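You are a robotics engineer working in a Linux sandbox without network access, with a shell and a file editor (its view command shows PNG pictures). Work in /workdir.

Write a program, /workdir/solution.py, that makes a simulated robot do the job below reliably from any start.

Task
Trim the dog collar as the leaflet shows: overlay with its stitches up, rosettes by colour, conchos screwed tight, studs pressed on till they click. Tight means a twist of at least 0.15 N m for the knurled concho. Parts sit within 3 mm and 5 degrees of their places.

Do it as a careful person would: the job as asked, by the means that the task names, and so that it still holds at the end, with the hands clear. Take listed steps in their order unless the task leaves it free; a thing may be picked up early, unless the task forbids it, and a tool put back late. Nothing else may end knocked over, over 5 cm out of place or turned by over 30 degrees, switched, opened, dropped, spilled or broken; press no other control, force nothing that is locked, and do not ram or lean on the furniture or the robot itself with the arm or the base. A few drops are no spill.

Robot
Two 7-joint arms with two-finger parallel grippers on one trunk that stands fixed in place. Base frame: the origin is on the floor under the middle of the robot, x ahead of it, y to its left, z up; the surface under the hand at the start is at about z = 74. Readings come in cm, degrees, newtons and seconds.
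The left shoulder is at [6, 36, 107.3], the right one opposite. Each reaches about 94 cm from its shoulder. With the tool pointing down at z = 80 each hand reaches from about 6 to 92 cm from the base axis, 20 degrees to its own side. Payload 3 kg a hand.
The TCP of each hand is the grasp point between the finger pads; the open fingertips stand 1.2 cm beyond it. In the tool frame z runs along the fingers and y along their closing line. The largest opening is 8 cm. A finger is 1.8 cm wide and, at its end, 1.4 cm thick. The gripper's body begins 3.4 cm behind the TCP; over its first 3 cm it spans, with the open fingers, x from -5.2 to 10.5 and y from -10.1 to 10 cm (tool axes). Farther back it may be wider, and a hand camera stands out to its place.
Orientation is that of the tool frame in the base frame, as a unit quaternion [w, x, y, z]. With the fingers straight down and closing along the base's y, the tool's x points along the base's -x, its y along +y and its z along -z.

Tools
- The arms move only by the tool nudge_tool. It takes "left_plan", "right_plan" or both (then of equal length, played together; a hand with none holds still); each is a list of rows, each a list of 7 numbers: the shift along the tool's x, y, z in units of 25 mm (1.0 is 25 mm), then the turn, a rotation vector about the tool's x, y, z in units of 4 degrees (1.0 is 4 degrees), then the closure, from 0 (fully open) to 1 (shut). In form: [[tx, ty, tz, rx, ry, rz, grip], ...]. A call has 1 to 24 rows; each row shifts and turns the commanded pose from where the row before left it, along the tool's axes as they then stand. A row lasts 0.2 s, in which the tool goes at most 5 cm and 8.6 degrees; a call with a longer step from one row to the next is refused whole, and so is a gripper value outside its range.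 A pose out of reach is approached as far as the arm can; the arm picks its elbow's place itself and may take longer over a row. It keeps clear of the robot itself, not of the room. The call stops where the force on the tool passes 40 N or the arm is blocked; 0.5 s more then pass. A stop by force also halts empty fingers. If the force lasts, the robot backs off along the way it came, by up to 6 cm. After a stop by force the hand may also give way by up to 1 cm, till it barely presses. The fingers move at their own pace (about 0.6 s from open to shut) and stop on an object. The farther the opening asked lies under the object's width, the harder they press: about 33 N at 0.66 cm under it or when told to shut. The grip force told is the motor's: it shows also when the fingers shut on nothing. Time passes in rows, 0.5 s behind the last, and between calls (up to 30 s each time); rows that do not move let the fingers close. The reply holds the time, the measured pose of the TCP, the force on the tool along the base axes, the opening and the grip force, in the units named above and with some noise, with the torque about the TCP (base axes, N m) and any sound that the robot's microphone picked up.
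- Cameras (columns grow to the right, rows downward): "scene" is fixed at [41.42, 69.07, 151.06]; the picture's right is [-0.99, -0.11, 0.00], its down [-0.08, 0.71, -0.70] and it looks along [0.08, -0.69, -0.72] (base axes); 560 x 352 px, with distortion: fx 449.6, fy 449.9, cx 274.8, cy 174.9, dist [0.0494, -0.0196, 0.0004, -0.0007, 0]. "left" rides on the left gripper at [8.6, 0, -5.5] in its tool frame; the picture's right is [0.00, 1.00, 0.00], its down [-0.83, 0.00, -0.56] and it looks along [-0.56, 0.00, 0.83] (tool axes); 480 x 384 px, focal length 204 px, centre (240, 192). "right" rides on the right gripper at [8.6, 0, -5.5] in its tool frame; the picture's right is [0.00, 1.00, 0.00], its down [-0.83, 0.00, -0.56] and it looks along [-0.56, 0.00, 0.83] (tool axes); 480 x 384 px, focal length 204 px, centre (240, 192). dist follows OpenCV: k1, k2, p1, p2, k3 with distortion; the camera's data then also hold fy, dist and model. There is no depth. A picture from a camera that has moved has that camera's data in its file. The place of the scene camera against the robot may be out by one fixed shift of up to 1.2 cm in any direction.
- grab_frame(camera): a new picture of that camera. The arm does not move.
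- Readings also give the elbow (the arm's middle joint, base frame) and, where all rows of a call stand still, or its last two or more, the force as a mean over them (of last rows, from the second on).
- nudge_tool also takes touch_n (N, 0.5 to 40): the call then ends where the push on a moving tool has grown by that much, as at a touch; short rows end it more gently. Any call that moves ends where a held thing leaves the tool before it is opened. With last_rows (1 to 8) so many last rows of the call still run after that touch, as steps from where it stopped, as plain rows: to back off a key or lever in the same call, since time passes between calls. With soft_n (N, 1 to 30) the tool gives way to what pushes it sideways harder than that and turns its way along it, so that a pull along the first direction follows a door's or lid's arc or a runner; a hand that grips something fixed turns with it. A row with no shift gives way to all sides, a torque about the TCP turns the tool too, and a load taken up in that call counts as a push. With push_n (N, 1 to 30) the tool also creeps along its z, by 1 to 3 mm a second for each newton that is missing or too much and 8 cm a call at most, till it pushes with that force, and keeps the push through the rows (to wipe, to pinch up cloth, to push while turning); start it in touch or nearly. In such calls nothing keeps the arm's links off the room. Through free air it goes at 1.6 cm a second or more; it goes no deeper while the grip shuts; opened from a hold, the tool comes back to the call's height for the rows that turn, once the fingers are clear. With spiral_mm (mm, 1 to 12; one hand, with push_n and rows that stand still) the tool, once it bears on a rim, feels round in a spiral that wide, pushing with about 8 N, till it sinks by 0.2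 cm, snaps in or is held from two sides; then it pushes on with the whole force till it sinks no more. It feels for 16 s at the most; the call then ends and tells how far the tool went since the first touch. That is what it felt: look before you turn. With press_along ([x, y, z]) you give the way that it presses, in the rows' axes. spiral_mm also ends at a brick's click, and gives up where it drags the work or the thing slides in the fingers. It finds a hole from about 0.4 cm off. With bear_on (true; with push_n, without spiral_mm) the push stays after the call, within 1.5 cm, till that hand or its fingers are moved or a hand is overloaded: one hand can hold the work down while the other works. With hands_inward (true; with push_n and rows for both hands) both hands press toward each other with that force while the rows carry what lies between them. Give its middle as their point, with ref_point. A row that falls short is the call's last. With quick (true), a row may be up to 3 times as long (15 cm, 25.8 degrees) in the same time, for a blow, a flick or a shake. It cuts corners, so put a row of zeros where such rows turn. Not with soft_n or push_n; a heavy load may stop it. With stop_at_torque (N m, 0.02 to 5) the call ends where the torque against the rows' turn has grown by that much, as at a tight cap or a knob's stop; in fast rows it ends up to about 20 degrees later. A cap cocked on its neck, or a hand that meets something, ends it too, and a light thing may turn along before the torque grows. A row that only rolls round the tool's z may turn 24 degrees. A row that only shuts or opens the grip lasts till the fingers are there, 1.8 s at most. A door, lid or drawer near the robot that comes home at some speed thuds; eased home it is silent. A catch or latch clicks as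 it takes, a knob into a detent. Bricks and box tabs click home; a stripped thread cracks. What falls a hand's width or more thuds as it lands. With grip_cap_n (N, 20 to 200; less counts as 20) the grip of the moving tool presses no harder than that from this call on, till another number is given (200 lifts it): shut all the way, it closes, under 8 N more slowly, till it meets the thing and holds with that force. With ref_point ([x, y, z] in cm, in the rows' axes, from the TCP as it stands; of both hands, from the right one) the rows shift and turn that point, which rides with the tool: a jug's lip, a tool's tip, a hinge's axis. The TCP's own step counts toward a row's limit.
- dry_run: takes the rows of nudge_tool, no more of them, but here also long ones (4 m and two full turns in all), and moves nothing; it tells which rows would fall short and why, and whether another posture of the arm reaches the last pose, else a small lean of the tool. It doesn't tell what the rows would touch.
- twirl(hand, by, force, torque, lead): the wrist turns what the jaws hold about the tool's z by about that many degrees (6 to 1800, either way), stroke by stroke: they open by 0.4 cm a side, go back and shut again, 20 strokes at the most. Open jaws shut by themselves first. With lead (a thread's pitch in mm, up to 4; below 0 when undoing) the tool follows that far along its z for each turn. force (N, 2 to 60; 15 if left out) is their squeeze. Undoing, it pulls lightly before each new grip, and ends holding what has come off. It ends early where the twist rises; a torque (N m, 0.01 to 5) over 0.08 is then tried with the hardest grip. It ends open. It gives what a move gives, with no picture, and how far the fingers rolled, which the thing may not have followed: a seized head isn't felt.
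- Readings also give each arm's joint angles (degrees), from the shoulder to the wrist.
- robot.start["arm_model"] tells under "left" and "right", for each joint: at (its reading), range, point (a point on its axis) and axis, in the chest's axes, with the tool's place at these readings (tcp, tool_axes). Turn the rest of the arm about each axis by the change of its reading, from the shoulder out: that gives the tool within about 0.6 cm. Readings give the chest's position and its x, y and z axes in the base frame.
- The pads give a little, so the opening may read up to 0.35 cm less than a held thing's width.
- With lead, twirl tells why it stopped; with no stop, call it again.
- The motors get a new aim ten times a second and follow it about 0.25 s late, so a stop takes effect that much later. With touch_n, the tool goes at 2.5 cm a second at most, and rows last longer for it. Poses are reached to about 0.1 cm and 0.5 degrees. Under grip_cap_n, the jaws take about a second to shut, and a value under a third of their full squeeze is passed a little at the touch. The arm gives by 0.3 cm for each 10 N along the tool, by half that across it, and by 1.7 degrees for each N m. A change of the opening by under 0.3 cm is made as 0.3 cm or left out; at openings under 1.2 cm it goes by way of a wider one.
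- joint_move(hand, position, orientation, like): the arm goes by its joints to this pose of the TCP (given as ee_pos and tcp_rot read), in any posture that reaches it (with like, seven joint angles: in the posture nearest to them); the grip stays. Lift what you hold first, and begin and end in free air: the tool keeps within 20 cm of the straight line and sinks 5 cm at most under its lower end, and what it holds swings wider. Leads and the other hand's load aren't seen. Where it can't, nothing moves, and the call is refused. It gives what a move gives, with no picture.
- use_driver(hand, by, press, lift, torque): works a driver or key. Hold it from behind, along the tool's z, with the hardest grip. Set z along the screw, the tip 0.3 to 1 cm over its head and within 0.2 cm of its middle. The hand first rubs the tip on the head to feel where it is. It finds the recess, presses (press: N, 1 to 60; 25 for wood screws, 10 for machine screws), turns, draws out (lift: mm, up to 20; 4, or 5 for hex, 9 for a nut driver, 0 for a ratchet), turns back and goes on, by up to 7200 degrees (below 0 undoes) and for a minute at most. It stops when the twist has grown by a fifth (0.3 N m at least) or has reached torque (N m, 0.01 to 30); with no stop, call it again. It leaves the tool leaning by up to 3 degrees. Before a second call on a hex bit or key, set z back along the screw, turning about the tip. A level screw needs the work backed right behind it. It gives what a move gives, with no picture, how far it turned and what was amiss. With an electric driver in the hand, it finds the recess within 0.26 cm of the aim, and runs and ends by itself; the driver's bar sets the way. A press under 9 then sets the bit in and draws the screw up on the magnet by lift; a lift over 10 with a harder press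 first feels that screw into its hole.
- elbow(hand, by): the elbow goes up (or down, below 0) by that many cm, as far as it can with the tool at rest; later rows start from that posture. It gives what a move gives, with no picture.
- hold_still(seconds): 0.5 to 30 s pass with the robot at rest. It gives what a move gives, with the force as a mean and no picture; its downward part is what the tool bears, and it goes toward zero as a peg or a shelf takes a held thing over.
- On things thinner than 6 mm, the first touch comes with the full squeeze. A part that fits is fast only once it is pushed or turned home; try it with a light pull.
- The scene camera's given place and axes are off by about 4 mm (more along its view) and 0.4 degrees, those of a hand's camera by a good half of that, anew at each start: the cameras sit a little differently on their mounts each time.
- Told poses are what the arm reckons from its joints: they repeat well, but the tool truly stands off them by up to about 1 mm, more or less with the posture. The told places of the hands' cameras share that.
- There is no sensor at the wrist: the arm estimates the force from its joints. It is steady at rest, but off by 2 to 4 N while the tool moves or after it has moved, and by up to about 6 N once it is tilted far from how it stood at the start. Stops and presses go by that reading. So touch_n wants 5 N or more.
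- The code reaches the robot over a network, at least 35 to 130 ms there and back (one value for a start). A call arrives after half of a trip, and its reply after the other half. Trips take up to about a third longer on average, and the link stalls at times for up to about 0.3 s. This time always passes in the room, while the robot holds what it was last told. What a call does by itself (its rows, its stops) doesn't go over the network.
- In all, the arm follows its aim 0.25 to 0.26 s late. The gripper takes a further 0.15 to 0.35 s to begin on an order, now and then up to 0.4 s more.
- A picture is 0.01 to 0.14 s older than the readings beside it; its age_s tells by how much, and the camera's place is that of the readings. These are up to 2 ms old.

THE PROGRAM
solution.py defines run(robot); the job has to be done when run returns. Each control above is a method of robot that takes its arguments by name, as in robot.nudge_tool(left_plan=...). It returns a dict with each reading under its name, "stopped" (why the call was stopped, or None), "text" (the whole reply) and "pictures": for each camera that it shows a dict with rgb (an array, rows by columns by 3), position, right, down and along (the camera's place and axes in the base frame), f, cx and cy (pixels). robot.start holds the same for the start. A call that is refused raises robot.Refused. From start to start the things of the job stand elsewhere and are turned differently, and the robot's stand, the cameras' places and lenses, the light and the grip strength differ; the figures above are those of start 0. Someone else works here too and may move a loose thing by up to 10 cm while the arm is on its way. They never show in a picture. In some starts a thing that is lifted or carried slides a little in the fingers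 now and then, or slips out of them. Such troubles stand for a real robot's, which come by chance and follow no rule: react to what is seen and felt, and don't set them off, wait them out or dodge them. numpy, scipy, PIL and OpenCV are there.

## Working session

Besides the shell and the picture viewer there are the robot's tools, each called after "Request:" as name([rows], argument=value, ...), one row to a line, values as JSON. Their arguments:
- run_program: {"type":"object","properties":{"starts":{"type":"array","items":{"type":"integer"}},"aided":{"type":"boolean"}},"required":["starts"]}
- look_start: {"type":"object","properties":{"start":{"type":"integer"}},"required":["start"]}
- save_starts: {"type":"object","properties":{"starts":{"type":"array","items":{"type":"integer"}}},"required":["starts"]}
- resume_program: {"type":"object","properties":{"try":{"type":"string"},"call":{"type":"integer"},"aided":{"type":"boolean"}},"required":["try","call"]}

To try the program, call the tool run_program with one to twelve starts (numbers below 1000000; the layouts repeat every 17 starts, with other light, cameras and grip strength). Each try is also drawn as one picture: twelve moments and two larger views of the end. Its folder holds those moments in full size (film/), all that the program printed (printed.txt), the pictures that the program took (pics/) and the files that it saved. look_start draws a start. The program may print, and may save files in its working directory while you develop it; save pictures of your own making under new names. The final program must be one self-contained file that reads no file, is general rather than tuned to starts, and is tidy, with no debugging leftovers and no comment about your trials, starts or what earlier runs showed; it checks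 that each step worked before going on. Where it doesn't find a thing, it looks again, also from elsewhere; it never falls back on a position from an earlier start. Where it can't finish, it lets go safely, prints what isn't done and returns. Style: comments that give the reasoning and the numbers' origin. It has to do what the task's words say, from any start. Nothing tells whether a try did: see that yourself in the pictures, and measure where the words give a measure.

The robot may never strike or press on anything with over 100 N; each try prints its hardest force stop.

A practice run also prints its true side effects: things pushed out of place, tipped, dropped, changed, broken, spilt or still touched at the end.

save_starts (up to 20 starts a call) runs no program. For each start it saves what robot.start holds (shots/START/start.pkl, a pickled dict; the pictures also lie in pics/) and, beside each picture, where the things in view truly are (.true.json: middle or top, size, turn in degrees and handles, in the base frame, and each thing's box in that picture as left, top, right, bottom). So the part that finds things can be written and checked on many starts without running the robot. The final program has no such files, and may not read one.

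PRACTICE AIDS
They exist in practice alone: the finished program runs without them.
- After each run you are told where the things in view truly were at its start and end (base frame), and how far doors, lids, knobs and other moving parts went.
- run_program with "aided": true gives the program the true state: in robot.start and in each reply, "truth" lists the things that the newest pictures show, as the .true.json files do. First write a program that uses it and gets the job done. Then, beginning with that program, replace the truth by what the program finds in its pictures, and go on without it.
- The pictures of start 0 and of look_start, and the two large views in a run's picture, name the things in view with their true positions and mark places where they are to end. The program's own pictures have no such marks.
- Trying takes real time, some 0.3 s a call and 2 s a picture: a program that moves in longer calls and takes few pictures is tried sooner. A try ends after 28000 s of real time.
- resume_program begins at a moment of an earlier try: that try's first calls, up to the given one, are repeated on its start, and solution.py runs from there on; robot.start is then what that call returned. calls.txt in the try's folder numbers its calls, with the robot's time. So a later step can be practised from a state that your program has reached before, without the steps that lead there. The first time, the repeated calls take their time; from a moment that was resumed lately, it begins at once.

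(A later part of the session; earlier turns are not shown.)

```bash
cd /workdir; for s in 6 9; do echo "== $s"; grep -vE 'loose|cal \[|colours|induced|put_down' runs/036_start$s/log.txt | sed 's/TRUE overlay//; s/array//g; s/  */ /g' | cut -c1-230; done
```

```text
== 6
find (([12.46, -0. , 0.6 ]), -0.1) d=[12.7 -0.1 0.88] tilt 0 yaw -90.0 ros []
#95 t110 30:46 r pick [ 0.04 -0. 0.75] [-0. -0. -1.] yaw 90 pitch -0 w 2.53 44.3 j56 [-6.0, 36.2]
DROP overlay [4.48 0. 5.16]
find (([ 4.21, -0.25, 0.6 ]), -0.2) d=[ 4.4 -0.2 0.58] tilt 20 yaw -90.0 ros [[6.6, -14.0, 1.4], [6.5, 13.9, 1.3], [6.5, 5.9, 1.4]]
section #120 [ 4.37 -0.26 0.59] roll -16 marks [[28, 28, 28], ['-', '-', '-']] d=[ 4.4 -0.2 0.58] tilt 20 yaw -90.0
Once more: the fingers didn't get the overlay by its sides.
find None d=[ 4.9 -0.1 1.28] tilt 90 yaw -90.0 ros [[11.3, -12.5, 0.7], [11.4, 17.9, 0.2], [9.0, 10.8, 0.6]]
find (([ 5.04, -0. , 0.6 ]), -0.0) d=[ 4.9 -0.1 1.28] tilt 90 yaw -90.0 ros [[11.3, -12.5, 0.7], [11.4, 17.9, 0.2], [9.0, 10.8, 0.6]]
section #150 [ 4.84 -0.01 1.39] roll -94 marks [[13, '-', '-'], ['-', 0, 0]] d=[ 4.9 -0.1 1.28] tilt 90 yaw -90.0
#156 t178 32:20 r pick [-0. 0. 0.] [ 0.01 -0. -1. ] yaw 90 pitch 0 w 0.27 43.9 j56 [-5.0, 29.2]
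#165 t190 32:54 r toppled (np.float64(1.0),)
Once more: the overlay didn't lie flat.
find (([10.81, -0.18, 0.6 ]), 3.4) d=[11. -0.4 0.88] tilt 180 yaw -86.0 ros [[10.5, -14.3, 0.2], [11.4, 17.9, 0.2], [8.7, 10.7, 0.2]]
section #185 [10.91 -0.2 0.88] roll 0 marks [[0, 0, 0], ['-', '-', '-']] d=[11. -0.4 0.88] tilt 180 yaw -86.0
Once more: the overlay doesn't lie flat where it was seen.
find (([10.75, -0.19, 0.6 ]), 3.4) d=[11. -0.4 0.88] tilt 180 yaw -86.0 ros [[10.5, -14.3, 0.2], [11.4, 17.9, 0.2], [8.7, 10.7, 0.2]]
section #209 [10.9 -0.2 0.88] roll -2 marks [[0, 0, 0], ['-', '-', '-']] d=[11. -0.4 0.88] tilt 180 yaw -86.0
Once more: the overlay doesn't lie flat where it was seen.
find (([10.8 , -0.19, 0.6 ]), 3.5) d=[11. -0.4 0.88] tilt 180 yaw -86.0 ros [[10.5, -14.3, 0.2], [11.4, 17.9, 0.2], [8.7, 10.7, 0.2]]
section #233 [10.9 -0.21 0.88] roll 0 marks [[0, 0, 0], ['-', '-', '-']] d=[11. -0.4 0.88] tilt 180 yaw -86.0
Once more: the overlay doesn't lie flat where it was seen.
find (([10.81, -0.18, 0.6 ]), 3.4) d=[11. -0.4 0.88] tilt 180 yaw -86.0 ros [[10.5, -14.3, 0.2], [11.4, 17.9, 0.2], [8.7, 10.7, 0.2]]
section #257 [10.91 -0.2 0.88] roll 0 marks [[0, 0, 0], ['-', '-', '-']] d=[11. -0.4 0.88] tilt 180 yaw -86.0
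Once more: the overlay doesn't lie flat where it was seen.
find (([10.78, -0.21, 0.6 ]), 3.4) d=[11. -0.4 0.88] tilt 180 yaw -86.0 ros [[10.5, -14.3, 0.2], [11.4, 17.9, 0.2], [8.7, 10.7, 0.2]]
section #281 [10.88 -0.24 0.88] roll 0 marks [[0, 0, 0], ['-', '-', '-']] d=[11. -0.4 0.88] tilt 180 yaw -86.0
Once more: the overlay doesn't lie flat where it was seen.
find (([10.77, -0.19, 0.6 ]), 3.4) d=[11. -0.4 0.88] tilt 180 yaw -86.0 ros [[10.5, -14.3, 0.2], [11.4, 17.9, 0.2], [8.7, 10.7, 0.2]]
section #305 [10.92 -0.21 0.88] roll 0 marks [[0, 0, 0], ['-', '-', '-']] d=[11. -0.4 0.88] tilt 180 yaw -86.0
Once more: the overlay doesn't lie flat where it was seen.
find (([10.81, -0.21, 0.6 ]), 3.5) d=[11. -0.4 0.88] tilt 180 yaw -86.0 ros [[10.5, -14.3, 0.2], [11.4, 17.9, 0.2], [8.7, 10.7, 0.2]]
section #329 [10.91 -0.23 0.88] roll 0 marks [[0, 0, 0], ['-', '-', '-']] d=[11. -0.4 0.88] tilt 180 yaw -86.0
Once more: the overlay doesn't lie flat where it was seen.
find (([10.78, -0.2 , 0.6 ]), 3.5) d=[11. -0.4 0.88] tilt 180 yaw -86.0 ros [[10.5, -14.3, 0.2], [11.4, 17.9, 0.2], [8.7, 10.7, 0.2]]
section #353 [10.88 -0.22 0.93] roll 0 marks [[0, 0, 0], ['-', '-', '-']] d=[11. -0.4 0.88] tilt 180 yaw -86.0
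Once more: the overlay doesn't lie flat where it was seen.
find (([10.82, -0.22, 0.6 ]), 3.4) d=[11. -0.4 0.88] tilt 180 yaw -86.0 ros [[10.5, -14.3, 0.2], [11.4, 17.9, 0.2], [8.7, 10.7, 0.2]]
section #377 [10.92 -0.24 0.88] roll 0 marks [[0, 0, 0], ['-', '-', '-']] d=[11. -0.4 0.88] tilt 180 yaw -86.0
Once more: the overlay doesn't lie flat where it was seen.
find (([10.79, -0.22, 0.6 ]), 3.4) d=[11. -0.4 0.88] tilt 180 yaw -86.0 ros [[10.5, -14.3, 0.2], [11.4, 17.9, 0.2], [8.7, 10.7, 0.2]]
section #401 [10.89 -0.24 0.88] roll 0 marks [[0, 0, 0], ['-', '-', '-']] d=[11. -0.4 0.88] tilt 180 yaw -86.0
Once more: the overlay doesn't lie flat where it was seen.
find (([10.77, -0.21, 0.6 ]), 3.4) d=[11. -0.4 0.88] tilt 180 yaw -86.0 ros [[10.5, -14.3, 0.2], [11.4, 17.9, 0.2], [8.7, 10.7, 0.2]]
section #425 [10.92 -0.23 0.83] roll 0 marks [[0, 0, 0], ['-', '-', '-']] d=[11. -0.4 0.88] tilt 180 yaw -86.0
Once more: the overlay doesn't lie flat where it was seen.
Traceback (most recent call last):
 File "solution.py", line 1864, in run
 try: work(job); print('ALL DONE')
 ~~~~^^^^^
 File "solution.py", line 1895, in work
 job.prepare(); job.lay_overlay(); job.set_rosettes()
 ~~~~~~~~~~~~~~~^^
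 File "solution.py", line 1774, in lay_overlay
 self.attempt(self.mount_overlay)
 ~~~~~~~~~~~~^^^^^^^^^^^^^^^^^^^^
 File "solution.py", line 1771, in attempt
 raise Stuck(reason)
<run_path>.Stuck: the overlay doesn't lie flat where it was seen

== 9
find (([12.51, -0.05, 0.6 ]), 0.3) d=[12.74 -0.15 0.86] tilt 0 yaw -90.0 ros []
#95 t113 31:17 r pick [ 0.08 -0. 0.7 ] [-0. 0. -1.] yaw 90 pitch -0 w 2.53 40.3 j56 [-15.2, 56.8]
DROP overlay [ 5.7 -0. 5.17]
find (([ 4.77, -0.2 , 0.6 ]), 0.2) d=[ 4.84 -0.25 0.76] tilt 29 yaw -90.0 ros [[6.1, -14.3, 1.1], [6.0, 13.8, 1.0], [6.0, 5.8, 1.0]]
section #120 [ 4.82 -0.19 0.64] roll -30 marks [[29, 28, 30], ['-', '-', '-']] d=[ 4.84 -0.25 0.76] tilt 29 yaw -90.0
 #124 nudge_tool t146 [67.15, 1.52, 77.8] F [0.4, 0.1, 3.8] w 1.86 ['stops so far: 1, the hardest at 40 N', 'stopped in row 1 (right hand): the force on the tool passed its limit at 40 N (the readings are from after the stop); the
#126 t149 32:08 r pick [ 0. 0. -0.] [-0. -0. -1.] yaw 90 pitch -0 w 0.29 39.6 j56 [-16.4, 45.0]
#135 t161 32:36 r toppled (np.float64(1.0),)
Once more: the overlay didn't lie flat.
find (([12.66, 0.05, 0.6 ]), 0.1) d=[12.84 -0.05 0.86] tilt 0 yaw -90.0 ros [[19.3, -17.9, -1.2], [11.1, 13.3, 0.2], [14.6, 7.6, 0.2]]
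section #155 [12.81 0.08 0.86] roll 0 marks [[25, 28, 28], ['-', '-', '-']] d=[12.84 -0.05 0.86] tilt 0 yaw -90.0
#167 t191 33:16 r pick [ 0.03 -0. 0.78] [-0. -0. -1.] yaw 90 pitch -0 w 2.53 39.9 j56 [-14.5, 56.5]
#176 t203 33:35 r thread True sunk 1.20 of 1.10 col
#180 t206 33:44 r overlay d=[ 0.04 -0.15 -0.04] tilt 0 yaw -90.0
#191 t219 33:59 l inspect teal rosette [68.93 23.47 76.37] tilt 0 hd 0 [0.91 1.06 0.97] TRUE teal lea d=[0.07 0.03 0.03] tilt 0 yaw -90.0
#201 t230 34:09 l pick [-0.03 0. 0.88] [ 0. -0. -1.] yaw -90 pitch 0 w 3.47 39.8 j56 [-16.4, 35.1]
 #212 nudge_tool t243 [61.91, 14.17, 77.25] F [0.3, 1.4, 0.4] w 3.47 ['the left tool went since the first touch: [-0.14, -0.04, -0.89]', 'stops so far: 1, the hardest at 40 N', 'stopped in row 3 (left hand): it sank and bears agai
#212 t243 34:39 l thread True sunk 1.10 of 0.95 col [ 0.04 -0.04 0.04] TRUE teal lea d=[ 0.1 0.05 -0.01] tilt 1 yaw -90.0
#219 t248 34:47 l sat 4 -0.04 [0.84] TRUE teal lea d=[ 0.06 -0. 0.03] tilt 0 yaw -90.0
 off -0.9 TRUE teal lea d=[ 0.07 0.09 -0. ] tilt 0 yaw -90.0
#240 t267 35:10 l inspect red rosette [73.08 14.91 75.62] tilt 0 hd 0 [1.36 1.11 1.16] TRUE red leat d=[ 0.02 0.09 -0.02] tilt 180 yaw -54.0
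Once more: the fingers met something at the red rosette.
#264 t293 35:45 l inspect red rosette [73.08 14.93 75.62] tilt 0 hd 0 [1.43 1.14 1.15] TRUE red leat d=[ 0.02 0.07 -0.02] tilt 180 yaw -54.0
Once more: the fingers met something at the red rosette.
#288 t319 36:21 l inspect red rosette [73.09 14.9 75.62] tilt 0 hd 0 [1.39 1.09 1.15] TRUE red leat d=[ 0.01 0.1 -0.02] tilt 180 yaw -54.0
Once more: the fingers met something at the red rosette.
#312 t346 36:57 l inspect red rosette [73.07 14.93 75.62] tilt 0 hd 0 [1.37 1.05 1.16] TRUE red leat d=[ 0.03 0.07 -0.02] tilt 180 yaw -54.0
Once more: the fingers met something at the red rosette.
#336 t372 37:33 l inspect red rosette [73.08 14.88 75.62] tilt 0 hd 0 [1.33 0.99 0.95] TRUE red leat d=[ 0.02 0.12 -0.02] tilt 180 yaw -54.0
#346 t383 37:44 l pick [-0.03 -0. 1.15] [-0. 0. -1.] yaw -45 pitch -0 w 3.41 40.1 j56 [-12.1, 41.9]
#356 t395 38:03 l thread True sunk 1.02 of 0.95 col [-0.01 -0.05 0.01] TRUE red leat d=[ 0.1 0.05 -0.01] tilt 180 yaw -99.0
#363 t400 38:11 l sat 2 -0.02 [0.71] TRUE red leat d=[ 0.06 -0. 0.03] tilt 180 yaw -99.0
 off -8.1 TRUE red leat d=[0.05 0.09 0.02] tilt 180 yaw -99.0
 off -0.2 TRUE red leat d=[0.08 0.07 0.02] tilt 180 yaw -90.0
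#397 t432 38:50 r inspect cream rosette [ 68.96 -20.33 76.32] tilt 0 hd 0 [0.84 0.96 1.01] TRUE cream le d=[ 0.04 -0.17 0.08] tilt 0 yaw -90.0
#407 t442 39:00 r pick [0.08 0. 0.95] [ 0.01 0. -1. ] yaw 90 pitch 0 w 3.47 40.5 j56 [-13.1, 35.8]
#417 t454 39:16 r thread True sunk 1.13 of 0.95 col [ 0.01 -0.06 0.02] TRUE cream le d=[ 0.04 -0.13 0.06] tilt 1 yaw -90.0
#424 t460 39:25 r sat 0 -0.04 [0.89] TRUE cream le d=[ 0.04 -0.15 0.01] tilt 0 yaw -90.0
 off -0.0 TRUE cream le d=[ 0.03 -0.09 -0.02] tilt 0 yaw -90.0
Once more: no red rosette is to be found.
Once more: no red rosette is to be found.
Once more: no red rosette is to be found.
Once more: no red rosette is to be found.
Once more: no red rosette is to be found.
Once more: no red rosette is to be found.
Once more: no red rosette is to be found.
Once more: no red rosette is to be found.
Once more: no red rosette is to be found.
Once more: no red rosette is to be found.
Once more: no red rosette is to be found.
Once more: no red rosette is to be found.
Once more: no red rosette is to be found.
Once more: no red rosette is to be found.
Traceback (most recent call last):
 File "solution.py", line 1864, in run
 try: work(job); print('ALL DONE')
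 ~~~~^^^^^
 File "solution.py", line 1895, in work
 job.prepare(); job.lay_overlay(); job.set_rosettes()
 ~~~~~~~~~~~~~~~~^^
 File "solution.py", line 1778, in set_rosettes
 self.attempt(self.mount, kind, post)
 ~~~~~~~~~~~~^^^^^^^^^^^^^^^^^^^^^^^^
 File "solution.py", line 1771, in attempt
 raise Stuck(reason)
<run_path>.Stuck: no red rosette is to be found
```

```bash
cd /workdir && cp -r src src_v27 && cat src/10_head.py src/40_collar.py src/42_overlay.py src/45_survey.py
```

```text
"""Trim the dog collar: overlay, rosettes, conchos, studs, in the leaflet's order.

The holes leave under a millimetre of play on the posts, while the hand cameras are told up to
4 mm wrong. So each hand first calibrates its camera on the collar's stitches, and from then on
measures every part, and the post it goes on, from close by just before it acts.

Lengths are in cm, angles in degrees, forces in N. Poses are 4 x 4 matrices in the base frame.
The collar's own frame lies on its top face at the middle post, with y towards the buckle.
"""
from collections import Counter, namedtuple
from contextlib import suppress
from functools import cache
from itertools import islice, product

import cv2
import numpy as np
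from scipy.optimize import least_squares
from scipy.spatial.transform import Rotation

# ---------------------------------------------------------------- the kit, measured from pictures
TABLE_Z = 74.0                  # from the task; each hand refines it by touching the board
BOARD_THICK = 1.4
BOARD_X, BOARD_Y = (-18.5, 15.5), (-36.0, 36.0)      # its edges in the collar's frame
TABLE_X = -22.5                 # the table's near edge, likewise
COLLAR_THICK = 0.45
RAIL_X, RAIL_Y = (2.05, 3.05), (-24.6, 18.9)         # the two wooden rails of the jig
JIG = (-3.05, 3.05), (-30.0, 29.5)                   # with its end stops
RESTS_X, RESTS_HEIGHT = (10.7, 14.7), 0.75           # the two blocks for the overlay
LEAFLET_X = 18.0                # the leaflet's foot behind the board; it leans back from there
POST_PITCH = 3.2                # posts -5 to 5; the even ones are tall and threaded
TALL_POSTS, SHORT_POSTS = (-4, -2, 0, 2, 4), (5, 3, 1, -1, -3, -5)
TALL_POST, SHORT_POST = 1.35, 0.85                   # heights over the collar
OVERLAY_SIZE = (2.6, 35.0, 0.3)
OVERLAY_AREA = (-1.3, 1.3), (-17.5, 17.5)            # once it is laid

# Two dashed seams at x = +-offset, from y = first to last; a dash has its middle at y = phase.
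Seams = namedtuple("Seams", "offset first last pitch phase")
COLLAR_SEAMS = Seams(1.627, -25.0, 19.5, 0.502, -0.175)
OVERLAY_SEAMS = Seams(1.02, -17.0, 17.0, 0.503, 0.03)

UP = np.array([0.0, 0.0, 1.0])


# ---------------------------------------------------------------- poses
def turn(rotvec):
    return Rotation.from_rotvec(np.radians(rotvec)).as_matrix()


def pose(place, axes=np.eye(3)):
    result = np.eye(4)
    result[:3, :3], result[:3, 3] = axes, place
    return result


def moved(frame, change):
    """The frame shifted by change[:3] and turned by change[3:], both in its own axes."""
    return frame @ pose(change[:3], turn(change[3:]))


def apply(frame, points):
    return np.asarray(points, float) @ frame[:3, :3].T + frame[:3, 3]


def unit(vector):
    return vector / (np.linalg.norm(vector, axis=-1, keepdims=True) + 1e-9)


def heading(direction):
    return np.degrees(np.arctan2(direction[1], direction[0]))


def angle_between(a, b):
    return np.degrees(np.arccos(np.clip(unit(a) @ unit(b), -1, 1)))


def grid(*steps):
    """All combinations of the given values, one to a row."""
    return np.stack(np.meshgrid(*steps, indexing="ij"), -1).reshape(-1, len(steps)).astype(float)


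def span(reach, step):
    count = round(reach / step)
    return np.arange(-count, count + 1) * step


# ---------------------------------------------------------------- the collar and the overlay
def find_jig(view):
    """The collar's rough frame, from the two pale rails that flank it; None if they don't show."""
    cell, top = 0.25, TABLE_Z + BOARD_THICK + COLLAR_THICK
    xs, ys = np.arange(25, 95, cell), np.arange(-50, 50, cell)
    points = grid(xs, ys, [top]).reshape(len(xs), len(ys), 3)
    plan = np.clip(view.sample(warmth(view.rgb) * view.clear, points), -0.1, 0.2)
    offsets = grid(span(20, cell), span(32, cell), [0]).reshape(161, -1, 3)
    best = (0.05, None)                               # the rails give 0.12 and more
    for yaw in span(25, 1):
        local = offsets @ turn(yaw * UP)
        x, y = abs(local[..., 0]), local[..., 1]
        rails = (x > RAIL_X[0]) & (x < RAIL_X[1]) & (y > RAIL_Y[0]) & (y < RAIL_Y[1])
        around = (x < RAIL_X[1] + 1.5) & (y > RAIL_Y[0] - 3) & (y < RAIL_Y[1] + 3) & ~rails
        score = cv2.filter2D(plan, -1, rails / rails.sum() - around / around.sum(), borderType=cv2.BORDER_CONSTANT)
        if score.max() > best[0]:
            best = (score.max(), pose(points.reshape(-1, 3)[score.argmax()], turn(yaw * UP)))
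    return best[1]


def post_marks(view, collar):
    """Tall posts near the camera: their middles in the collar's frame, and their pixels."""
    middles, pixels = [], []
    shifts = grid(span(0.9, 0.05), span(1.4, 0.05), [0])
    warm = cv2.GaussianBlur(warmth(view.rgb), (0, 0), 1.0)
    for post in TALL_POSTS:
        line = grid([0], [post * POST_PITCH], np.linspace(0, TALL_POST, 7))
        points = apply(collar, line + shifts[:, None])
        if view.depth(points[len(points) // 2, 3]) > 18 or view.shows(points).mean() < 0.9:
            continue
        brass = view.sample(warm, points).mean(1)
        # Rails are warm too, but unlike a post they stay so along the collar.
        along = 0.7 * collar[:3, 1]
        brass -= np.maximum(view.sample(warm, points + along).mean(1), view.sample(warm, points - along).mean(1))
        if brass.max() > 0.04:
            middles.append(line[3])
            pixels.append(view.project(points[brass > 0.6 * brass.max(), 3].mean(0)))
    return np.reshape(middles, (-1, 3)), np.reshape(pixels, (-1, 2))


def stitch_marks(view, strap, seams, reach=0.3):
    """Points on a strap's seams in its own frame, and the pixels where the picture has them.

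    Only a seam varies with the stitches' pitch. So across the strap it lies where that wave is
    strongest, and the wave's phase tells its place along the strap, to within one stitch.
    """
    middles = grid([-seams.offset, seams.offset], np.arange(seams.first + 0.7, seams.last - 0.7, 0.8), [0])
    scale = view.project(apply(strap, middles + (0, seams.pitch, 0))) - view.project(apply(strap, middles))
    middles = middles[(np.hypot(*scale.T) > 5) & view.shows(apply(strap, middles))]
    across, along = span(reach, 0.025), span(1.5 * seams.pitch, seams.pitch / 12)
    points = apply(strap, middles[:, None] + grid(across, along, [0])).reshape(-1, len(across), len(along), 3)
    window = np.hanning(len(along)) / np.hanning(len(along)).sum()
    patch = view.sample(view.rgb[..., 1:].mean(-1), points)
    patch -= (patch @ window)[..., None]
    wave = patch @ (window * np.exp(-2j * np.pi * along / seams.pitch))
    power = abs(wave) ** 2
    weight = np.maximum(power - 0.4 * power.max(1, keepdims=True), 0) + 1e-9
    weight /= weight.sum(1, keepdims=True)
    purity = 2 * (weight * power).sum(1) / ((weight * (patch ** 2 @ window)).sum(1) + 4)
    phase = (weight * wave).sum(1) * np.exp(-2j * np.pi * (middles[:, 1] - seams.phase) / seams.pitch)
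    offsets = np.column_stack([weight @ across, -np.angle(phase) / (2 * np.pi) * seams.pitch, np.zeros(len(middles))])
    good = (purity > 0.65) & (weight[:, [0, -1]].sum(1) < 0.02) & view.shows(points).all((1, 2))
    return middles[good], view.project(apply(strap, middles + offsets))[good]


def fit(misses, leeway, noise):
    """Parameters that make the misses (in pixels) small, each held near zero by its leeway.

    Returns them with the share of marks that fit. Marks that are far off count less and less.
    """
    leeway = np.array(leeway, float)

    def residuals(scaled, weights):
        return np.append(weights[:, None] * misses(scaled * leeway) / noise, scaled)

    scaled, weights = np.zeros(len(leeway)), np.ones(len(misses(0 * leeway)))
    for softness in (8, 4, 2, 2, 2):
        scaled = least_squares(residuals, scaled, args=(weights,), method="lm").x
        distances = np.linalg.norm(misses(scaled * leeway), axis=1) / noise
        weights = 1 / np.sqrt(1 + (distances / softness) ** 2)
    return scaled * leeway, np.mean(distances < 3) if len(distances) else 0.0


def calibrate(views, collar):
    """The camera's correction and the collar's frame that make all views agree; None if none do.

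    The collar's height is taken as known. The posts come first, since the stitches repeat every
    5 mm and so can only refine a place that is right to 2 mm.
    """
    correction = np.zeros(6)
    for by_posts in (True, True, False, False):
        marks = [post_marks(v, collar) if by_posts else stitch_marks(v, collar, COLLAR_SEAMS) for v in views]

        def misses(change):
            frame = moved(collar, change[:6])
            rows = []
            for view, (points, pixels), stray in zip(views, marks, change[12:].reshape(-1, 3)):
                view.correct(change[6:12])
                rows.append(view.project(apply(frame, points) + stray) - pixels)
            return np.vstack(rows)

        # Leeway of the collar, of the camera, and of each view for the arm's own small errors.
        leeway = [1, 1, 0.001, 0.2, 0.2, 2] + [0.3] * 6 + [0.02] * 3 * len(views)
        change, share = fit(misses, leeway, 1.0 if by_posts else 0.4)
        count = len(misses(change))
        collar, correction = moved(collar, change[:6]), change[6:12]
    return (correction, collar) if share > 0.7 and count > 8 * len(views) else None


def track_posts(view, collar):
    """The collar's frame from its bare tall posts, if the given one is right to about a cm."""
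    points, pixels = post_marks(view, collar)
    leeway = [1, 1, 0.001, 0.001, 0.001, 1]
    return moved(collar, fit(lambda c: view.project(apply(moved(collar, c), points)) - pixels, leeway, 1.0)[0])


def collar_follows(before, after, collar, centre):
    """Whether the collar round a held part kept its place in the pictures of a moving hand, and not in the room."""
    points = apply(collar, grid(span(1.9, 0.1), span(22, 0.05), [0]))
    beside = np.linalg.norm(np.cross(unit(points - before.eye), centre - before.eye), axis=1) > 2.2     # the part
    points = points[beside & (np.linalg.norm(points - centre, axis=1) < 7) & before.shows(points) & after.shows(points)]
    seen = before.sample(before.rgb, points)
    with_hand, with_room = (((view.sample(after.rgb, points) - seen) ** 2).sum() for view in (before, after))
    return with_hand < with_room


def finger_middle(view):
    """Where the shut fingers meet, along the tool's y: their black pads lie evenly about it."""
    ys = span(1.5, 0.01)
    points = apply(view.tool, grid([0.6], ys, np.linspace(0, 0.9, 10))).reshape(len(ys), -1, 3)
    slope = np.gradient(np.log(view.sample(view.rgb, points).mean((1, 2)) + 10))
    widths = np.arange(70, 100)                       # each pad shows about 0.85 cm wide
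    middles = np.arange(-30, 31) + len(ys) // 2
    even = [np.maximum(-slope[i - widths], 0) @ np.maximum(slope[i + widths], 0) for i in middles]
    return ys[middles[np.argmax(even)]]


def track_seams(view, strap, seams):
    """A strap's frame from its stitches, if the given one is right to about 2 mm; else None."""
    # The collar lies flat in its jig, where it can shift by a mm. The overlay may hang askew.
    leeway = [0.2, 0.2, 0.05, 0.1, 0.1, 0.4] if seams is COLLAR_SEAMS else [0.2, 0.2, 0.1, 0.4, 0.1, 0.4]
    for _ in range(2):
        points, pixels = stitch_marks(view, strap, seams)
        change, share = fit(lambda c: view.project(apply(moved(strap, c), points)) - pixels, leeway, 0.4)
        strap = moved(strap, change)
    return strap if len(points) >= 5 and share > 0.6 else None


def logs_of(rgb, white):
    """Red and blue against green, and lightness, as logs and against the grey board."""
    logs = np.log((rgb + 8) / (white + 8))
    return np.stack([logs[..., 0] - logs[..., 1], logs[..., 2] - logs[..., 1], logs.mean(-1)], -1)


def is_orange(logs):
    """The overlay gives about 0.55 and -0.55; wood and brass are less red, red leather is bluer."""
    return (logs[..., 0] > 0.38) & (logs[..., 1] < -0.25)


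def find_overlay(view, bench):
    """The overlay's rough frame, on its top face; None unless its whole length shows."""
    cell = 0.1
    xs, ys = np.arange(BOARD_X[0] - 4, BOARD_X[1] + 1.5, cell), np.arange(*BOARD_Y, cell)
    points = apply(bench.collar, grid(xs, ys, [0.6])).reshape(len(xs), len(ys), 3)
    orange = is_orange(logs_of(view.sample(view.rgb, points), bench.white(view))) & view.shows(points)
    orange = cv2.morphologyEx(orange.astype(np.uint8), cv2.MORPH_CLOSE, np.ones((5, 45)))     # a rosette may lie on it
    count, labels = cv2.connectedComponents(cv2.morphologyEx(orange, cv2.MORPH_OPEN, np.ones((11, 11))))
    if count < 2:
        return None
    strap = points[labels == 1 + np.bincount(labels.ravel())[1:].argmax()]
    middle = strap.mean(0)
    along = np.linalg.eigh(np.cov(strap.T))[1][:, -1]
    along *= np.sign(along @ bench.collar[:3, 1])
    ends = np.percentile((strap - middle) @ along, (0.3, 99.7))
    if not -2.5 < ends[1] - ends[0] - OVERLAY_SIZE[1] < 4:            # on its edge it is nearer, and seems longer
        return None
    return pose(middle + ends.mean() * along, turn((heading(along) - 90) * UP))


def leaning_overlay(views, bench, rough):
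    """The overlay's frame however it leans, from views along it from above and from both sides.

    In each view its section covers a stretch of the ground. The pose whose stretches hold the most orange wins.
    """
    width, _, thick = OVERLAY_SIZE
    poses, across, score = grid(span(1.5, 0.05), span(1.5, 0.05), span(90, 2)), span(7, 0.02), 0
    section = grid((-width / 2, width / 2), (-thick / 2, thick / 2)) @ (1, 1j)
    corners = (poses[:, :2] @ (1, 1j))[:, None] + np.exp(-1j * np.radians(poses[:, 2:])) * section
    ground = apply(rough, grid(across, span(3.2, 0.1), [0])).reshape(len(across), -1, 3)
    for view in views:
        orange = is_orange(logs_of(view.sample(view.rgb, ground), bench.white(view)))
        total = np.cumsum(((orange - 0.5) * view.shows(ground)).mean(1))
        x, _, z = apply(np.linalg.inv(rough), view.eye)
        covered = x + (corners.real - x) * z / (z - corners.imag)
        score += np.interp(covered.max(1), across, total) - np.interp(covered.min(1), across, total)
    x, z, roll = poses[np.argmax(score)]

    def stitches(face):
        facing = [view for view in views if (view.eye - face[:3, 3]) @ face[:3, 2] > 0]
        return sum(len(stitch_marks(view, face, OVERLAY_SEAMS)[0]) for view in facing)

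    return max((moved(rough, (x, 0, z, 0, roll + half, 0)) @ pose(thick / 2 * UP) for half in (0, 180)), key=stitches)


def hole_marks(view, strap, reach):
    """The overlay's holes in its own frame, and the pixels where the picture has them."""
    holes, pixels = [], []
    shifts = grid(span(reach, 0.04), span(reach, 0.04), [0])
    circle = np.array(directions([90], 45))
    red = np.log(view.rgb[..., 0] + 25)
    for hole in grid([0], np.arange(-5, 6) * POST_PITCH, [0]):
        places = hole + shifts
        if view.depth(apply(strap, hole)) > 20 or view.shows(apply(strap, places)).mean() < 0.6:
            continue
        inside, around = (view.sample(red, apply(strap, places[:, None] + r * circle)) for r in (0.13, 0.45))
        # Capped, so that the hole's wall counts as much as the darker ground seen through it.
        darker = np.minimum(np.percentile(around, 25, axis=1)[:, None] - inside, 0.35).mean(1)
        darker *= view.shows(apply(strap, places))
        near = np.linalg.norm(places - places[darker.argmax()], axis=1) < 0.3
        weight = np.maximum(darker - 0.5 * darker.max(), 0) * near
        if darker.max() > 0.12:
            holes.append(hole)
            pixels.append(view.project(apply(strap, weight @ places / weight.sum())))
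    return np.reshape(holes, (-1, 3)), np.reshape(pixels, (-1, 2))


def track_overlay(view, strap):
    """The overlay's frame, if the given one is right to about a cm and its stitches are up; else None.

    The holes find it. They read half a mm too near the camera, so the stitches have the last word.
    """
    for reach in (1.2, 0.5, 0.3):
        holes, pixels = hole_marks(view, strap, reach)
        change, share = fit(lambda c: view.project(apply(moved(strap, c), holes)) - pixels, [1, 1, 0.5, 2, 0.1, 4], 0.6)
        strap = moved(strap, change)
    return track_seams(view, strap, OVERLAY_SEAMS) if share * len(holes) >= 4 else None


def end_step(view, strap):
    """By how much the redness drops at the overlay's far end. Only this tells a frame that's off by whole holes."""
    way = np.sign((strap[:3, 3] - view.eye) @ strap[:3, 1])
    patch = grid(span(0.6, 0.3), way * OVERLAY_SIZE[1] / 2 + span(0.6, 0.3), [0])
    patches = (patch + (0, way * beyond, 0) for beyond in (-1.6, 1.6))
    leather, ground = (np.median(logs_of(view.sample(view.rgb, apply(strap, p)), 0)[:, 0]) for p in patches)
    return leather - ground


# ---------------------------------------------------------------- finding the loose parts
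# Each kind's colour is a range of log(red / green), log(blue / green) and log lightness, all
# against the grey board: what the parts showed under different cameras, widened.
Kind = namedtuple("Kind", "shape low high")
KINDS = {
    "teal rosette": Kind(ROSETTE, (-2.0, -0.12, -1.2), (-0.5, 0.25, 0.4)),
    "red rosette": Kind(ROSETTE, (0.55, -0.25, -1.3), (1.6, 0.2, 0.2)),
    "cream rosette": Kind(ROSETTE, (-0.05, -0.28, -0.1), (0.19, -0.02, 1.3)),
    "concho": Kind(CONCHO, (-0.13, -0.15, -0.7), (0.14, 0.1, 1.2)),
    "stud": Kind(STUD, (0.0, -1.2, -1.3), (0.45, -0.17, 0.25)),
}
Loose = namedtuple("Loose", "kind centre likeness")


class Bench:
    """The board and the table under it, placed by the collar's frame."""

    def __init__(self, collar):
        self.collar = collar
        self.top = collar[2, 3] - COLLAR_THICK

    def at(self, x, y, height=0.0):
        """The point so far from the middle post and so high over the board."""
        return np.append(apply(self.collar, (x, y, 0))[:2], self.top + height)

    def local(self, points):
        return (np.asarray(points) - self.collar[:3, 3]) @ self.collar[:3, :3]

    def within(self, points, xs, ys, margin=0.0):
        x, y, _ = np.moveaxis(self.local(points), -1, 0)
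        return (x > xs[0] - margin) & (x < xs[1] + margin) & (y > ys[0] - margin) & (y < ys[1] + margin)

    def on_jig(self, point):
        return self.within(point, *JIG, 0.5)

    def ground(self, points, margin=-0.3):
        """The height of table, board, jig or overlay under the points, each widened by the margin."""
        steps = ((BOARD_X, BOARD_Y, BOARD_THICK), (*JIG, COLLAR_THICK), (*OVERLAY_AREA, OVERLAY_SIZE[2]))
        return self.top - BOARD_THICK + sum(step * self.within(points, xs, ys, margin) for xs, ys, step in steps)

    def hides(self, view, centre):
        """Whether the board stands between the camera and the foot of a part on the table."""
        foot = np.append(centre[:2], self.ground(centre, 0))
        return foot[2] < self.top and self.within(view.on_level(view.project(foot), self.top), BOARD_X, BOARD_Y)

    def white(self, view, near=None):
        """The grey board's colour in this view: it tells the camera's colour cast and exposure.

        Glare and the arm's shadow change it from place to place, so it can be taken near a point.
        """
        points = apply(self.collar, grid(np.r_[-17:-4, 4:11], np.arange(-34, 35), [-COLLAR_THICK]))
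        points = points[view.shows(points)]
        if near is not None:
            points = points[np.argsort(np.linalg.norm(points - near, axis=1))[:100]]
        return np.median(view.sample(view.rgb, points), axis=0) if len(points) > 10 else np.median(view.rgb, (0, 1))


def blobs(view, bench, radius):
    """Places where edges run all ways within the radius; the straight edges of the board don't."""
    cell = 0.1
    xs, ys = np.arange(BOARD_X[0] - 6, BOARD_X[1] + 4, cell), np.arange(BOARD_Y[0] - 5, BOARD_Y[1] + 5, cell)
    points = apply(bench.collar, grid(xs, ys, [0.3])).reshape(len(xs), len(ys), 3)
    plan = cv2.GaussianBlur(view.sample(np.log(view.rgb + 25), points), (0, 0), 1.0)
    rays = unit(points - view.eye)
    usable = cv2.erode((view.shows(points) & (rays[..., 2] < -0.55)).astype(np.float32), np.ones((7, 7)))
    dx, dy = np.gradient(plan, axis=(0, 1))
    soften = usable / np.sqrt((dx * dx + dy * dy).sum(-1) + 0.03 ** 2)
    blur = 0.7 * radius / cell
    xx, xy, yy = (cv2.GaussianBlur(p.sum(-1) * soften, (0, 0), blur) for p in (dx * dx, dx * dy, dy * dy))
    weaker = xx + yy - np.hypot(xx - yy, 2 * xy)
    peaks = (weaker == cv2.dilate(weaker, np.ones((15, 15)))) & (weaker * usable > 0.03)     # parts give 0.05 and more
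    return points[peaks]


def has_colour(view, bench, name, centres):
    """For each of these neighbouring centres, whether the view has this kind's colour about it."""
    kind = KINDS[name]
    rings = centres[:, None] + 0.6 * kind.shape.radius * CIRCLE
    colours = logs_of(view.sample(view.rgb, rings), bench.white(view, centres.mean(0)))
    # Leather is evenly coloured; metal only on the whole, between its highlights.
    low, high = np.percentile(colours, (10, 90) if kind.shape is ROSETTE else (50, 50), axis=1)
    return np.all((low > kind.low) & (high < kind.high), axis=-1)


def metal_on_jig(view, bench, kind):
    """On the jig a part's wall mirrors its ground and its edges are faint, so there it is found by its colour."""
    points = apply(bench.collar, grid(span(3.6, 0.1), span(21, 0.1), [0.9])).reshape(73, -1, 3)
    red, blue, light = np.moveaxis(logs_of(view.sample(view.rgb, points), bench.white(view)), -1, 0)
    yellow = -(red + blue) * (red > 0)                                # brass gives about 0.5, wood 0.2, the overlay 0
    grey = 1.0 * ((abs(red) < 0.15) & (abs(blue) < 0.15) & (light > -0.6))            # the collar is far darker
    tint = (yellow if kind == "stud" else grey) * view.shows(points)
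    tint -= cv2.blur(tint, (41, 1)).clip(0)                           # rails and board stay the same along the collar
    share = cv2.GaussianBlur((tint > 0.2).astype(np.float32), (0, 0), 5.3 * KINDS[kind].shape.radius)
    # Studs give 0.4 and more, posts 0.3. Corners of grey board give up to 0.6, and more at the jig's edges.
    enough = share > 0.35 if kind == "stud" else (share > 0.6) & bench.within(points, (-2.9, 2.9), (-16.5, 16.5))
    peaks = (share == cv2.dilate(share, np.ones((11, 11)))) & enough
    return [Loose(kind, centre, value) for centre, value in zip(points[peaks], share[peaks])]


def spot(view, bench):
    """The parts that a view from above shows, to within about half a cm."""
    seen = []
    near, nearer = grid(span(1.6, 0.16), span(1.6, 0.16), [0]), grid(span(0.12, 0.04), span(0.12, 0.04), [0])
    for shape in (ROSETTE, CONCHO, STUD):
        axes = directions([0, 30] if shape is ROSETTE else [0, 50, 90, 180], 45)
        for blob in blobs(view, bench, shape.radius):
            blob = view.on_level(view.project(blob), bench.ground(blob) + 0.7)
            for name in (name for name in KINDS if KINDS[name].shape is shape):
                shifts = near[has_colour(view, bench, name, blob + near)]
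                if len(shifts) > 5:
                    rough = [best_shift(shape, [view], blob, axis, shifts, 1.0) for axis in axes]
                    rough.sort(key=lambda part: -part.score)
                    parts = [best_shift(shape, [view], part.centre, part.axis, nearer, 0.7) for part in rough[:4]]
                    judged = [Loose(name, part.centre, likeness(shape, view, part)) for part in parts]
                    seen.append(max(judged, key=lambda part: part.likeness))
    return seen
```

```bash
cd /workdir && cat src/50_arm.py src/60_grasp.py
```

```text
# ---------------------------------------------------------------- the arms
class Trouble(Exception):
    """Something went amiss that a new look and a new attempt may put right."""


class Short(Trouble):
    """The arm didn't get all the way."""


class Stuck(Exception):
    """The job can't go on."""


FINGERTIP = 1.2                 # beyond the TCP
FOLDED, REACH = 31.0, 79.5      # from the shoulder, seen from above, with the fingers down
EASY = (42.0, 70.0)             # the stretch that leaves the wrist room to lean
# By the arm's model, the wrist's joints lie so far behind and beside the TCP, and at most so far from the shoulder.
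WRIST_BEHIND, WRIST_BESIDE, ARM_LENGTH = 20.7, 8.8, 71.9
TRAVEL = 5.6                    # TCP over the board: the fingertips clear mounted conchos by 1.7 cm

# A part as the fingers hold it: its centre and axis in the tool frame, and the pose it was taken in.
Held = namedtuple("Held", "kind centre axis origin")


def aim(place, yaw, pitch=0.0):
    """A tool pose with the fingers down. At yaw 0 the camera is on the robot's side; pitch lifts it."""
    return pose(place, turn(yaw * UP) @ np.diag([-1.0, 1.0, -1.0]) @ turn((0, pitch, 0)))


def raised(tool, by):
    return pose(tool[:3, 3] + by * UP, tool[:3, :3])


class Arm:
    def __init__(self, robot, name):
        self.robot, self.name = robot, name
        self.side = 1 if name == "left" else -1
        self.shoulder = np.array([6.0, 36.0 * self.side, 107.3])
        self.reply = robot.start
        self.posture = self.reading("joint angles")
        self.cramped = False                # it has fallen short since it last had that posture
        self.clicked = False
        self.closure = 0.0
        self.held = None                    # what the fingers carry, and their opening on it
        self.held_width = 0.0
        self.correction = np.zeros(6)       # of the camera's place
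        self.middle = 0.0                   # of the fingers, from the told TCP along the tool's y
        self.bench = None                   # as this arm reckons it; the two differ by a mm or two

    def reading(self, name):
        return self.reply[f"{self.name}_{name}"]

    @property
    def tool(self):
        w, x, y, z = self.reading("tcp_rot")
        return pose(self.reading("ee_pos"), Rotation.from_quat([x, y, z, w]).as_matrix()) @ pose((0, self.middle, 0))

    def yaw_of(self, tool):
        """The tool's yaw, counted within the wrist's range: that is wide on the arm's own side."""
        return self.side * ((self.side * (heading(tool[:3, 1]) - 90) + 250) % 360 - 250)

    def usual_yaw(self, strap=None):
        """The yaw at which the fingers close across the collar, with the camera on the arm's own side."""
        return heading((self.bench.collar if strap is None else strap)[:3, 0]) - 90 * self.side

    def stretch(self, point):
        return np.linalg.norm((point - self.shoulder)[:2])

    def strain(self, points):
        """By how much the worst of the points is too near or too far for an easy reach."""
        return max(0, *(max((EASY[0] - s) / 2, s - EASY[1]) for s in map(self.stretch, points)))

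    def suits(self, tool):
        """Whether the pose is in reach and leaves the wrist clear of its stop, where it would flip over.

        By the arm's model, joint 6 stands at the stretch less 32 with the fingers down on the table,
        loses 1.7 degrees for each that the hand leans towards the shoulder, and ends at -33.
        A leaning hand needs some reach to spare, to rise and come upright again.
        """
        place, fingers = tool[:3, 3], tool[:3, 2]
        lean = np.degrees(np.arcsin(fingers[:2] @ unit((place - self.shoulder)[:2])))
        out = place - self.shoulder
        length = np.hypot(out @ fingers - WRIST_BEHIND, np.linalg.norm(np.cross(out, fingers)) - WRIST_BESIDE)
        return (self.stretch(place) > FOLDED and self.stretch(place) - 32 - 1.7 * lean > -15
                and length < ARM_LENGTH + 0.3 - 5 * np.hypot(*fingers[:2]))

    def rows(self, start, end, step, swing=8):
        """Rows from one pose to another, each at most so many cm and degrees long."""
        start, end = (frame @ pose((0, -self.middle, 0)) for frame in (start, end))
        shift = end[:3, 3] - start[:3, 3]
        rotvec = Rotation.from_matrix(start[:3, :3].T @ end[:3, :3]).as_rotvec(degrees=True)
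        count = int(max(np.linalg.norm(shift) / step, np.linalg.norm(rotvec) / swing)) + 1
        return [[*map(float, shift @ start[:3, :3] @ turn(rotvec * k / count) / count / 2.5),
                 *map(float, rotvec / count / 4), self.closure] for k in range(count)]

    def play(self, rows, **options):
        """Run the rows; True if a touch or force stopped them."""
        for first in range(0, len(rows), 24):
            self.reply = self.robot.nudge_tool(**{f"{self.name}_plan": rows[first:first + 24]}, **options)
            self.clicked |= "snap" in (self.reply.get("heard") or "")
            self.check_hold()
            if self.reply["stopped"]:
                return True
        return False

    def check_hold(self):
        if self.held and self.reading("grip_width") < self.held_width - 0.5:
            kind, self.held = self.held.kind, None
            raise Trouble(f"the {kind} slipped out of the fingers")

    def still(self, count=1):
        return [[0, 0, 0, 0, 0, 0, self.closure]] * count

    def move(self, target, step=4.5):
        """Rows start from the measured pose, so that each move also takes out the last one's error."""
        if self.play(self.rows(self.tool, target, step)):
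            raise Trouble(f"the {self.name} arm was stopped: {self.reply['stopped']}")
        if np.linalg.norm((self.tool - target)[:3, 3]) > 2.5 or angle_between(self.tool[:3, 2], target[:3, 2]) > 8:
            self.cramped = True
            raise Short(f"the {self.name} arm fell short")

    def feel(self, target, force=7, step=0.1):
        """Move slowly till a touch; the force reading is off by up to 4 N, so 7 N is the least to trust."""
        return self.play(self.rows(self.tool, target, step), touch_n=force)

    def route(self, target):
        """Poses that lead up, across and down, so that the hand passes over everything on the board."""
        start = self.tool
        height = (self.bench.top if self.bench else TABLE_Z + BOARD_THICK) + TRAVEL
        if max(angle_between(frame[:3, 2], -UP) for frame in (start, target)) > 10:
            height += 2.5                             # a leaning hand's body hangs lower than its fingers
        first, last = (raised(frame, max(height - frame[2, 3], 0)) for frame in (start, target))
        yaws = self.yaw_of(start), self.yaw_of(target)
        poses = [first] if first[2, 3] > start[2, 3] + 0.5 else []
        if abs(yaws[1] - yaws[0]) > 140:              # the short way round may be past the wrist's stop
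            poses.append(aim((first + last)[:3, 3] / 2, np.mean(yaws)))
        return poses + ([last, target] if last[2, 3] > target[2, 3] + 0.1 else [target])

    def can_reach(self, target):
        if not self.suits(target):
            return False
        poses = [self.tool] + self.route(target)
        rows = [row for start, end in zip(poses, poses[1:]) for row in self.rows(start, end, 30, 45)]
        return f"{self.name} hand would fall short" not in self.robot.dry_run(**{f"{self.name}_plan": rows})

    def travel(self, target):
        for stop in self.route(target):
            self.move(stop, 2.5 if self.held else 4.5)          # a part that slips out shouldn't be flung far

    def close_in(self, target, height):
        """Come down to this height over the target.

        Friction swallows moves under a mm, so sideways errors are taken out along with the steps down.
        """
        for extra in (1.0, 0.5, 0.0):
            if self.feel(raised(target, height + extra), step=0.4 if extra else 0.25):
                return

    def open(self, width):
        self.held = None
        self.closure = max(1 - width / 8, 0.0)
        self.play(self.still())

    def let_go(self):
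        self.open(max(self.reading("grip_width") + 0.6, 2))

    def shut(self):
        self.closure = 1.0
        self.play(self.still(2))

    def grasp(self, kind, width, centre, axis):
        """Shut on a part that is this wide between the fingers."""
        self.shut()
        self.held_width = self.reading("grip_width")
        if not -0.45 < self.held_width - width < 0.2:           # the pads give by up to 0.35
            raise Trouble(f"the fingers didn't get the {kind} by its sides")
        # Closing centres the part between the fingers and squares it to them.
        centre, axis = apply(np.linalg.inv(self.tool), centre), axis @ self.tool[:3, :3]
        square = (0, 1, 0) if abs(axis[1]) > 0.7 else (1, 0, 1)
        self.held = Held(kind, centre * (1, 0, 1), unit(axis * square), self.tool)

    def lift(self):
        """Gently up, till clear of posts and pegs."""
        self.move(raised(self.tool, 1.5), step=0.8)

    def look(self):
        # A picture is up to 0.14 s older than its pose, so the arm has to be quite at rest.
        self.play(self.still())
        picture = self.robot.grab_frame(camera=self.name)["pictures"][self.name]
        return View(picture, self.tool, self.reading("grip_width"), self.correction)

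    def look_from(self, place, yaw, pitch=0.0):
        """A view past the open fingers from this place of the TCP, or from the nearest one within reach."""
        outward = unit((place - self.shoulder) * (1, 1, 0))
        excess = self.stretch(place) - np.clip(self.stretch(place), FOLDED, REACH)
        with suppress(Short):                         # a view from elsewhere is still a true one
            self.travel(aim(place - excess * outward, yaw, pitch))
        self.closure = 0.0
        return self.look()

    def straighten(self):
        """Return to the starting posture if the elbow has wandered off or the wrist has turned over."""
        if self.cramped or abs(self.reading("joint angles")[4]) > 100:
            place = [45, 20 * self.side, TABLE_Z + 30]                    # well clear of the board and the leaflet
            with suppress(Short):
                self.move(raised(self.tool, TABLE_Z + 24 - self.tool[2, 3]))
                self.travel(aim(place, 0))
            with suppress(self.robot.Refused):
                self.reply = self.robot.joint_move(hand=self.name, position=place, orientation=[0, 0, 1, 0],
                                                   like=self.posture)
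            self.cramped = False

    def rise(self):
        """To where the hands wait for work: some 25 over the board."""
        self.travel(aim(self.bench.at(-4, 0, 25), 0) if self.bench else raised(self.tool, 4))

    def park(self):
        """Out of the other arm's way: 18 beyond the board's end, and as far from the wall behind the table's."""
        y = self.bench.collar[1, 3] + (BOARD_Y[1] + 18) * self.side if self.bench else 46 * self.side
        with suppress(Short):
            self.travel(raised(self.tool, 4))
        self.travel(aim((40, y, TABLE_Z + 26), 0))


# ---------------------------------------------------------------- planning a grip
Obstacle = namedtuple("Obstacle", "place radius top")
Grip = namedtuple("Grip", "tool opening width")
LEAN_UP, LEAN_DOWN = 52, 28     # pitch at which the gripper's body, or its camera, nearly meets the board
LEVEL = 12                      # a part that tilts less lies flat
STROKE = 3.0                    # how far a part is moved out of a nook: from the overlay to beyond a rail


@cache
def hand_points(opening):
    """The hand's lower outline in the tool frame: fingers, body and camera."""
    across = opening / 2 + np.linspace(0, 1.4, 4)
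    return np.vstack([grid(span(0.9, 0.45), np.r_[across, -across], [FINGERTIP, 0.4, -0.5]),
                      grid([-5.1], span(10, 1), [-4.3]), grid(span(2.5, 1.25), span(10, 1), [-3.4]),
                      grid([7, 8.8, 10.5], span(2.4, 1.2), [-4.3])])


def skyline(points, bench, obstacles, margin):
    """The height of what lies under the points, with everything widened by the margin."""
    heights = bench.ground(points, margin)
    behind = bench.local(points)[:, 0] + margin - LEAFLET_X
    heights[behind > 0] = bench.top + 1.2 * behind[behind > 0]
    for place, radius, top in obstacles:
        near = np.hypot(*(points - place)[:, :2].T) < radius + margin
        heights[near] = np.maximum(heights[near], top)
    return heights


def headroom(points, bench, obstacles, margin):
    return (points[:, 2] - skyline(points, bench, obstacles, margin)).min()


def signed_tilt(axis, yaw):
    """The part's tilt towards the camera's side of a hand at this yaw."""
    return np.degrees(np.arctan2(axis @ aim((0, 0, 0), yaw)[:3, 0], axis[2]))


def turn_to_rest(tilt, most):
    """How far to turn a part so that it comes to rest as near upright as it can.

    From 42 degrees the parts drop onto their base (they would topple at 52), and within 14 degrees
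    of lying on their side they stay there (a concho falls back on its face at 17).
    """
    for rest, slack in ((0, 42), (90, 14)):
        if tilt - most <= rest + slack:
            return min(tilt - rest, most)
    return 0.0


def approaches(arm, shape, axis):
    """Ways to grip a part that lies so, as (cost, yaw, pitch, width). The cost is in degrees of tilt left."""
    usual, tilt = arm.usual_yaw(), angle_between(axis, UP)
    if tilt <= LEVEL:                                 # a rosette should keep its petals square to the collar
        askew = 0.5 if shape is ROSETTE else 0.05
        return [(askew * abs(off), usual + off, 0, 2 * shape.radius) for off in span(150, 15)]
    inverted = tilt >= 180 - LEVEL
    # The fingers close across the axis; a few degrees off, they turn the part as they shut.
    yaws = ([(usual + off, 0) for off in span(150, 15)] if inverted else
            [(heading(axis) + half + off, 0.7 * abs(off)) for half in span(360, 180) for off in span(14, 7)])
    options = []
    for (yaw, cost), pitch in product(yaws, range(-LEAN_DOWN, LEAN_UP + 1, 4)):
        lean = 180 if inverted else signed_tilt(axis, yaw)
        most = LEAN_UP - pitch if lean > 0 else LEAN_DOWN + pitch
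        done = turn_to_rest(abs(lean), most - 3)      # with a little to spare for the measured poses
        cost += abs(lean) - done + 0.3 * max(done - most + 25, 0) + 0.3 * abs(pitch) + 0.05 * abs(yaw - usual)
        options.append((cost, yaw, pitch, 2 * shape.radius))
    if abs(tilt - 90) < LEVEL:                        # hemmed in at its sides, it is taken by its ends
        options += [(200, heading(axis) + quarter, 0, shape.height) for quarter in (-270, -90, 90, 270)]
    return options


def grips(arm, shape, part, obstacles):
    """Grips that keep the hand clear of everything, the best first."""
    options = [o for o in approaches(arm, shape, part.axis) if -190 < o[1] * arm.side < 65]       # the wrist's range
    # Depth is from the TCP to the wall's middle. A part that stands flat needs the fingertips to end
    # over its base; a tilted one is held the safer the nearer it is to the pads' middle.
    depths = [0.3, 0.5, 0.7] * int(angle_between(part.axis, UP) > LEVEL) + [0.85, 0.92, 1.0, 1.07, 1.14]
    # Tight spots call for less play, smaller margins, and a grip off the fingers' middle.
    fits = [(toll + 40 * abs(aside) + 25 * depth, play, margin, gap, pose((aside, 0, -depth)))
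            for toll, play, margin, gap in ((0, 1.0, 0.6, 0.13), (6, 0.8, 0.3, 0.13), (20, 0.6, 0.12, 0.06))
            for aside in (0, 0.25, -0.25, 0.45, -0.45) for depth in depths]
    waist, done = part.centre + shape.waist * part.axis, set()
    for option, (_, play, margin, gap, offset) in sorted(product(options, fits), key=lambda c: c[0][0] + c[1][0]):
        _, yaw, pitch, width = option
        if option not in done:
            tool = aim(waist, yaw, pitch) @ offset
            if not arm.suits(tool):
                done.add(option)
            elif headroom(apply(tool, hand_points(width + play)), arm.bench, obstacles, margin) > gap:
                done.add(option)
                yield Grip(tool, width + play, width)


def strokes(arm, shape, part, obstacles):
    """Poses of the shut fingertips, each with a shift that takes the part towards open board.

    They push it from behind where they find room there, and else draw it along by its top.
    """
    bench, path = arm.bench, np.linspace(0, STROKE, 7)[:, None, None]
    top = np.append((part.centre + shape.waist * part.axis)[:2], part.centre[2] + shape.underside(-part.axis))

    def roughness(way):                               # of the part's path; the near half is the more open one
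        points = (part.centre + path * way + shape.radius * CIRCLE).reshape(-1, 3)
        return abs(skyline(points, bench, obstacles, 0.1) - bench.top).mean() + 0.03 * way @ bench.collar[:3, 0]

    def room(tool, way):
        return headroom((apply(tool, hand_points(0)) + path * way).reshape(-1, 3), bench, obstacles, 0.1)

    ways, behind = sorted(CIRCLE, key=roughness)[:5], np.hypot(shape.radius, shape.height / 2) + 0.1
    for way, (quarter, half) in product(ways, ((0, 0.9), (180, 0.9), (90, 1.4), (270, 1.4))):   # half the fingertips
        tool = aim(top - (behind + half) * way, heading(way) + quarter)
        tool = raised(tool, 0.1 - room(tool, way))
        if tool[2, 3] - FINGERTIP < top[2] - shape.height / 3 and abs(arm.yaw_of(tool) - arm.usual_yaw()) < 100:
            yield tool, pose(STROKE * way)
    # In a nook the fingertips may have to stand off the part's middle. Behind it is best, as a rolling part lags.
    offsets = grid(span(0.55, 0.55), span(1.0, 0.5), [-FINGERTIP])
    for way in ways:
        tools = [aim(top, arm.usual_yaw() + swing) @ pose(offset)
                 for swing in (0, 45, -45, 90, -90) for offset in offsets]
        for tool in sorted(tools, key=lambda tool: np.linalg.norm((tool[:3, 3] - top + 0.6 * way)[:2])):
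            if room(tool, way) > 0.05:
                yield raised(tool, -0.6), pose(STROKE * way)
```

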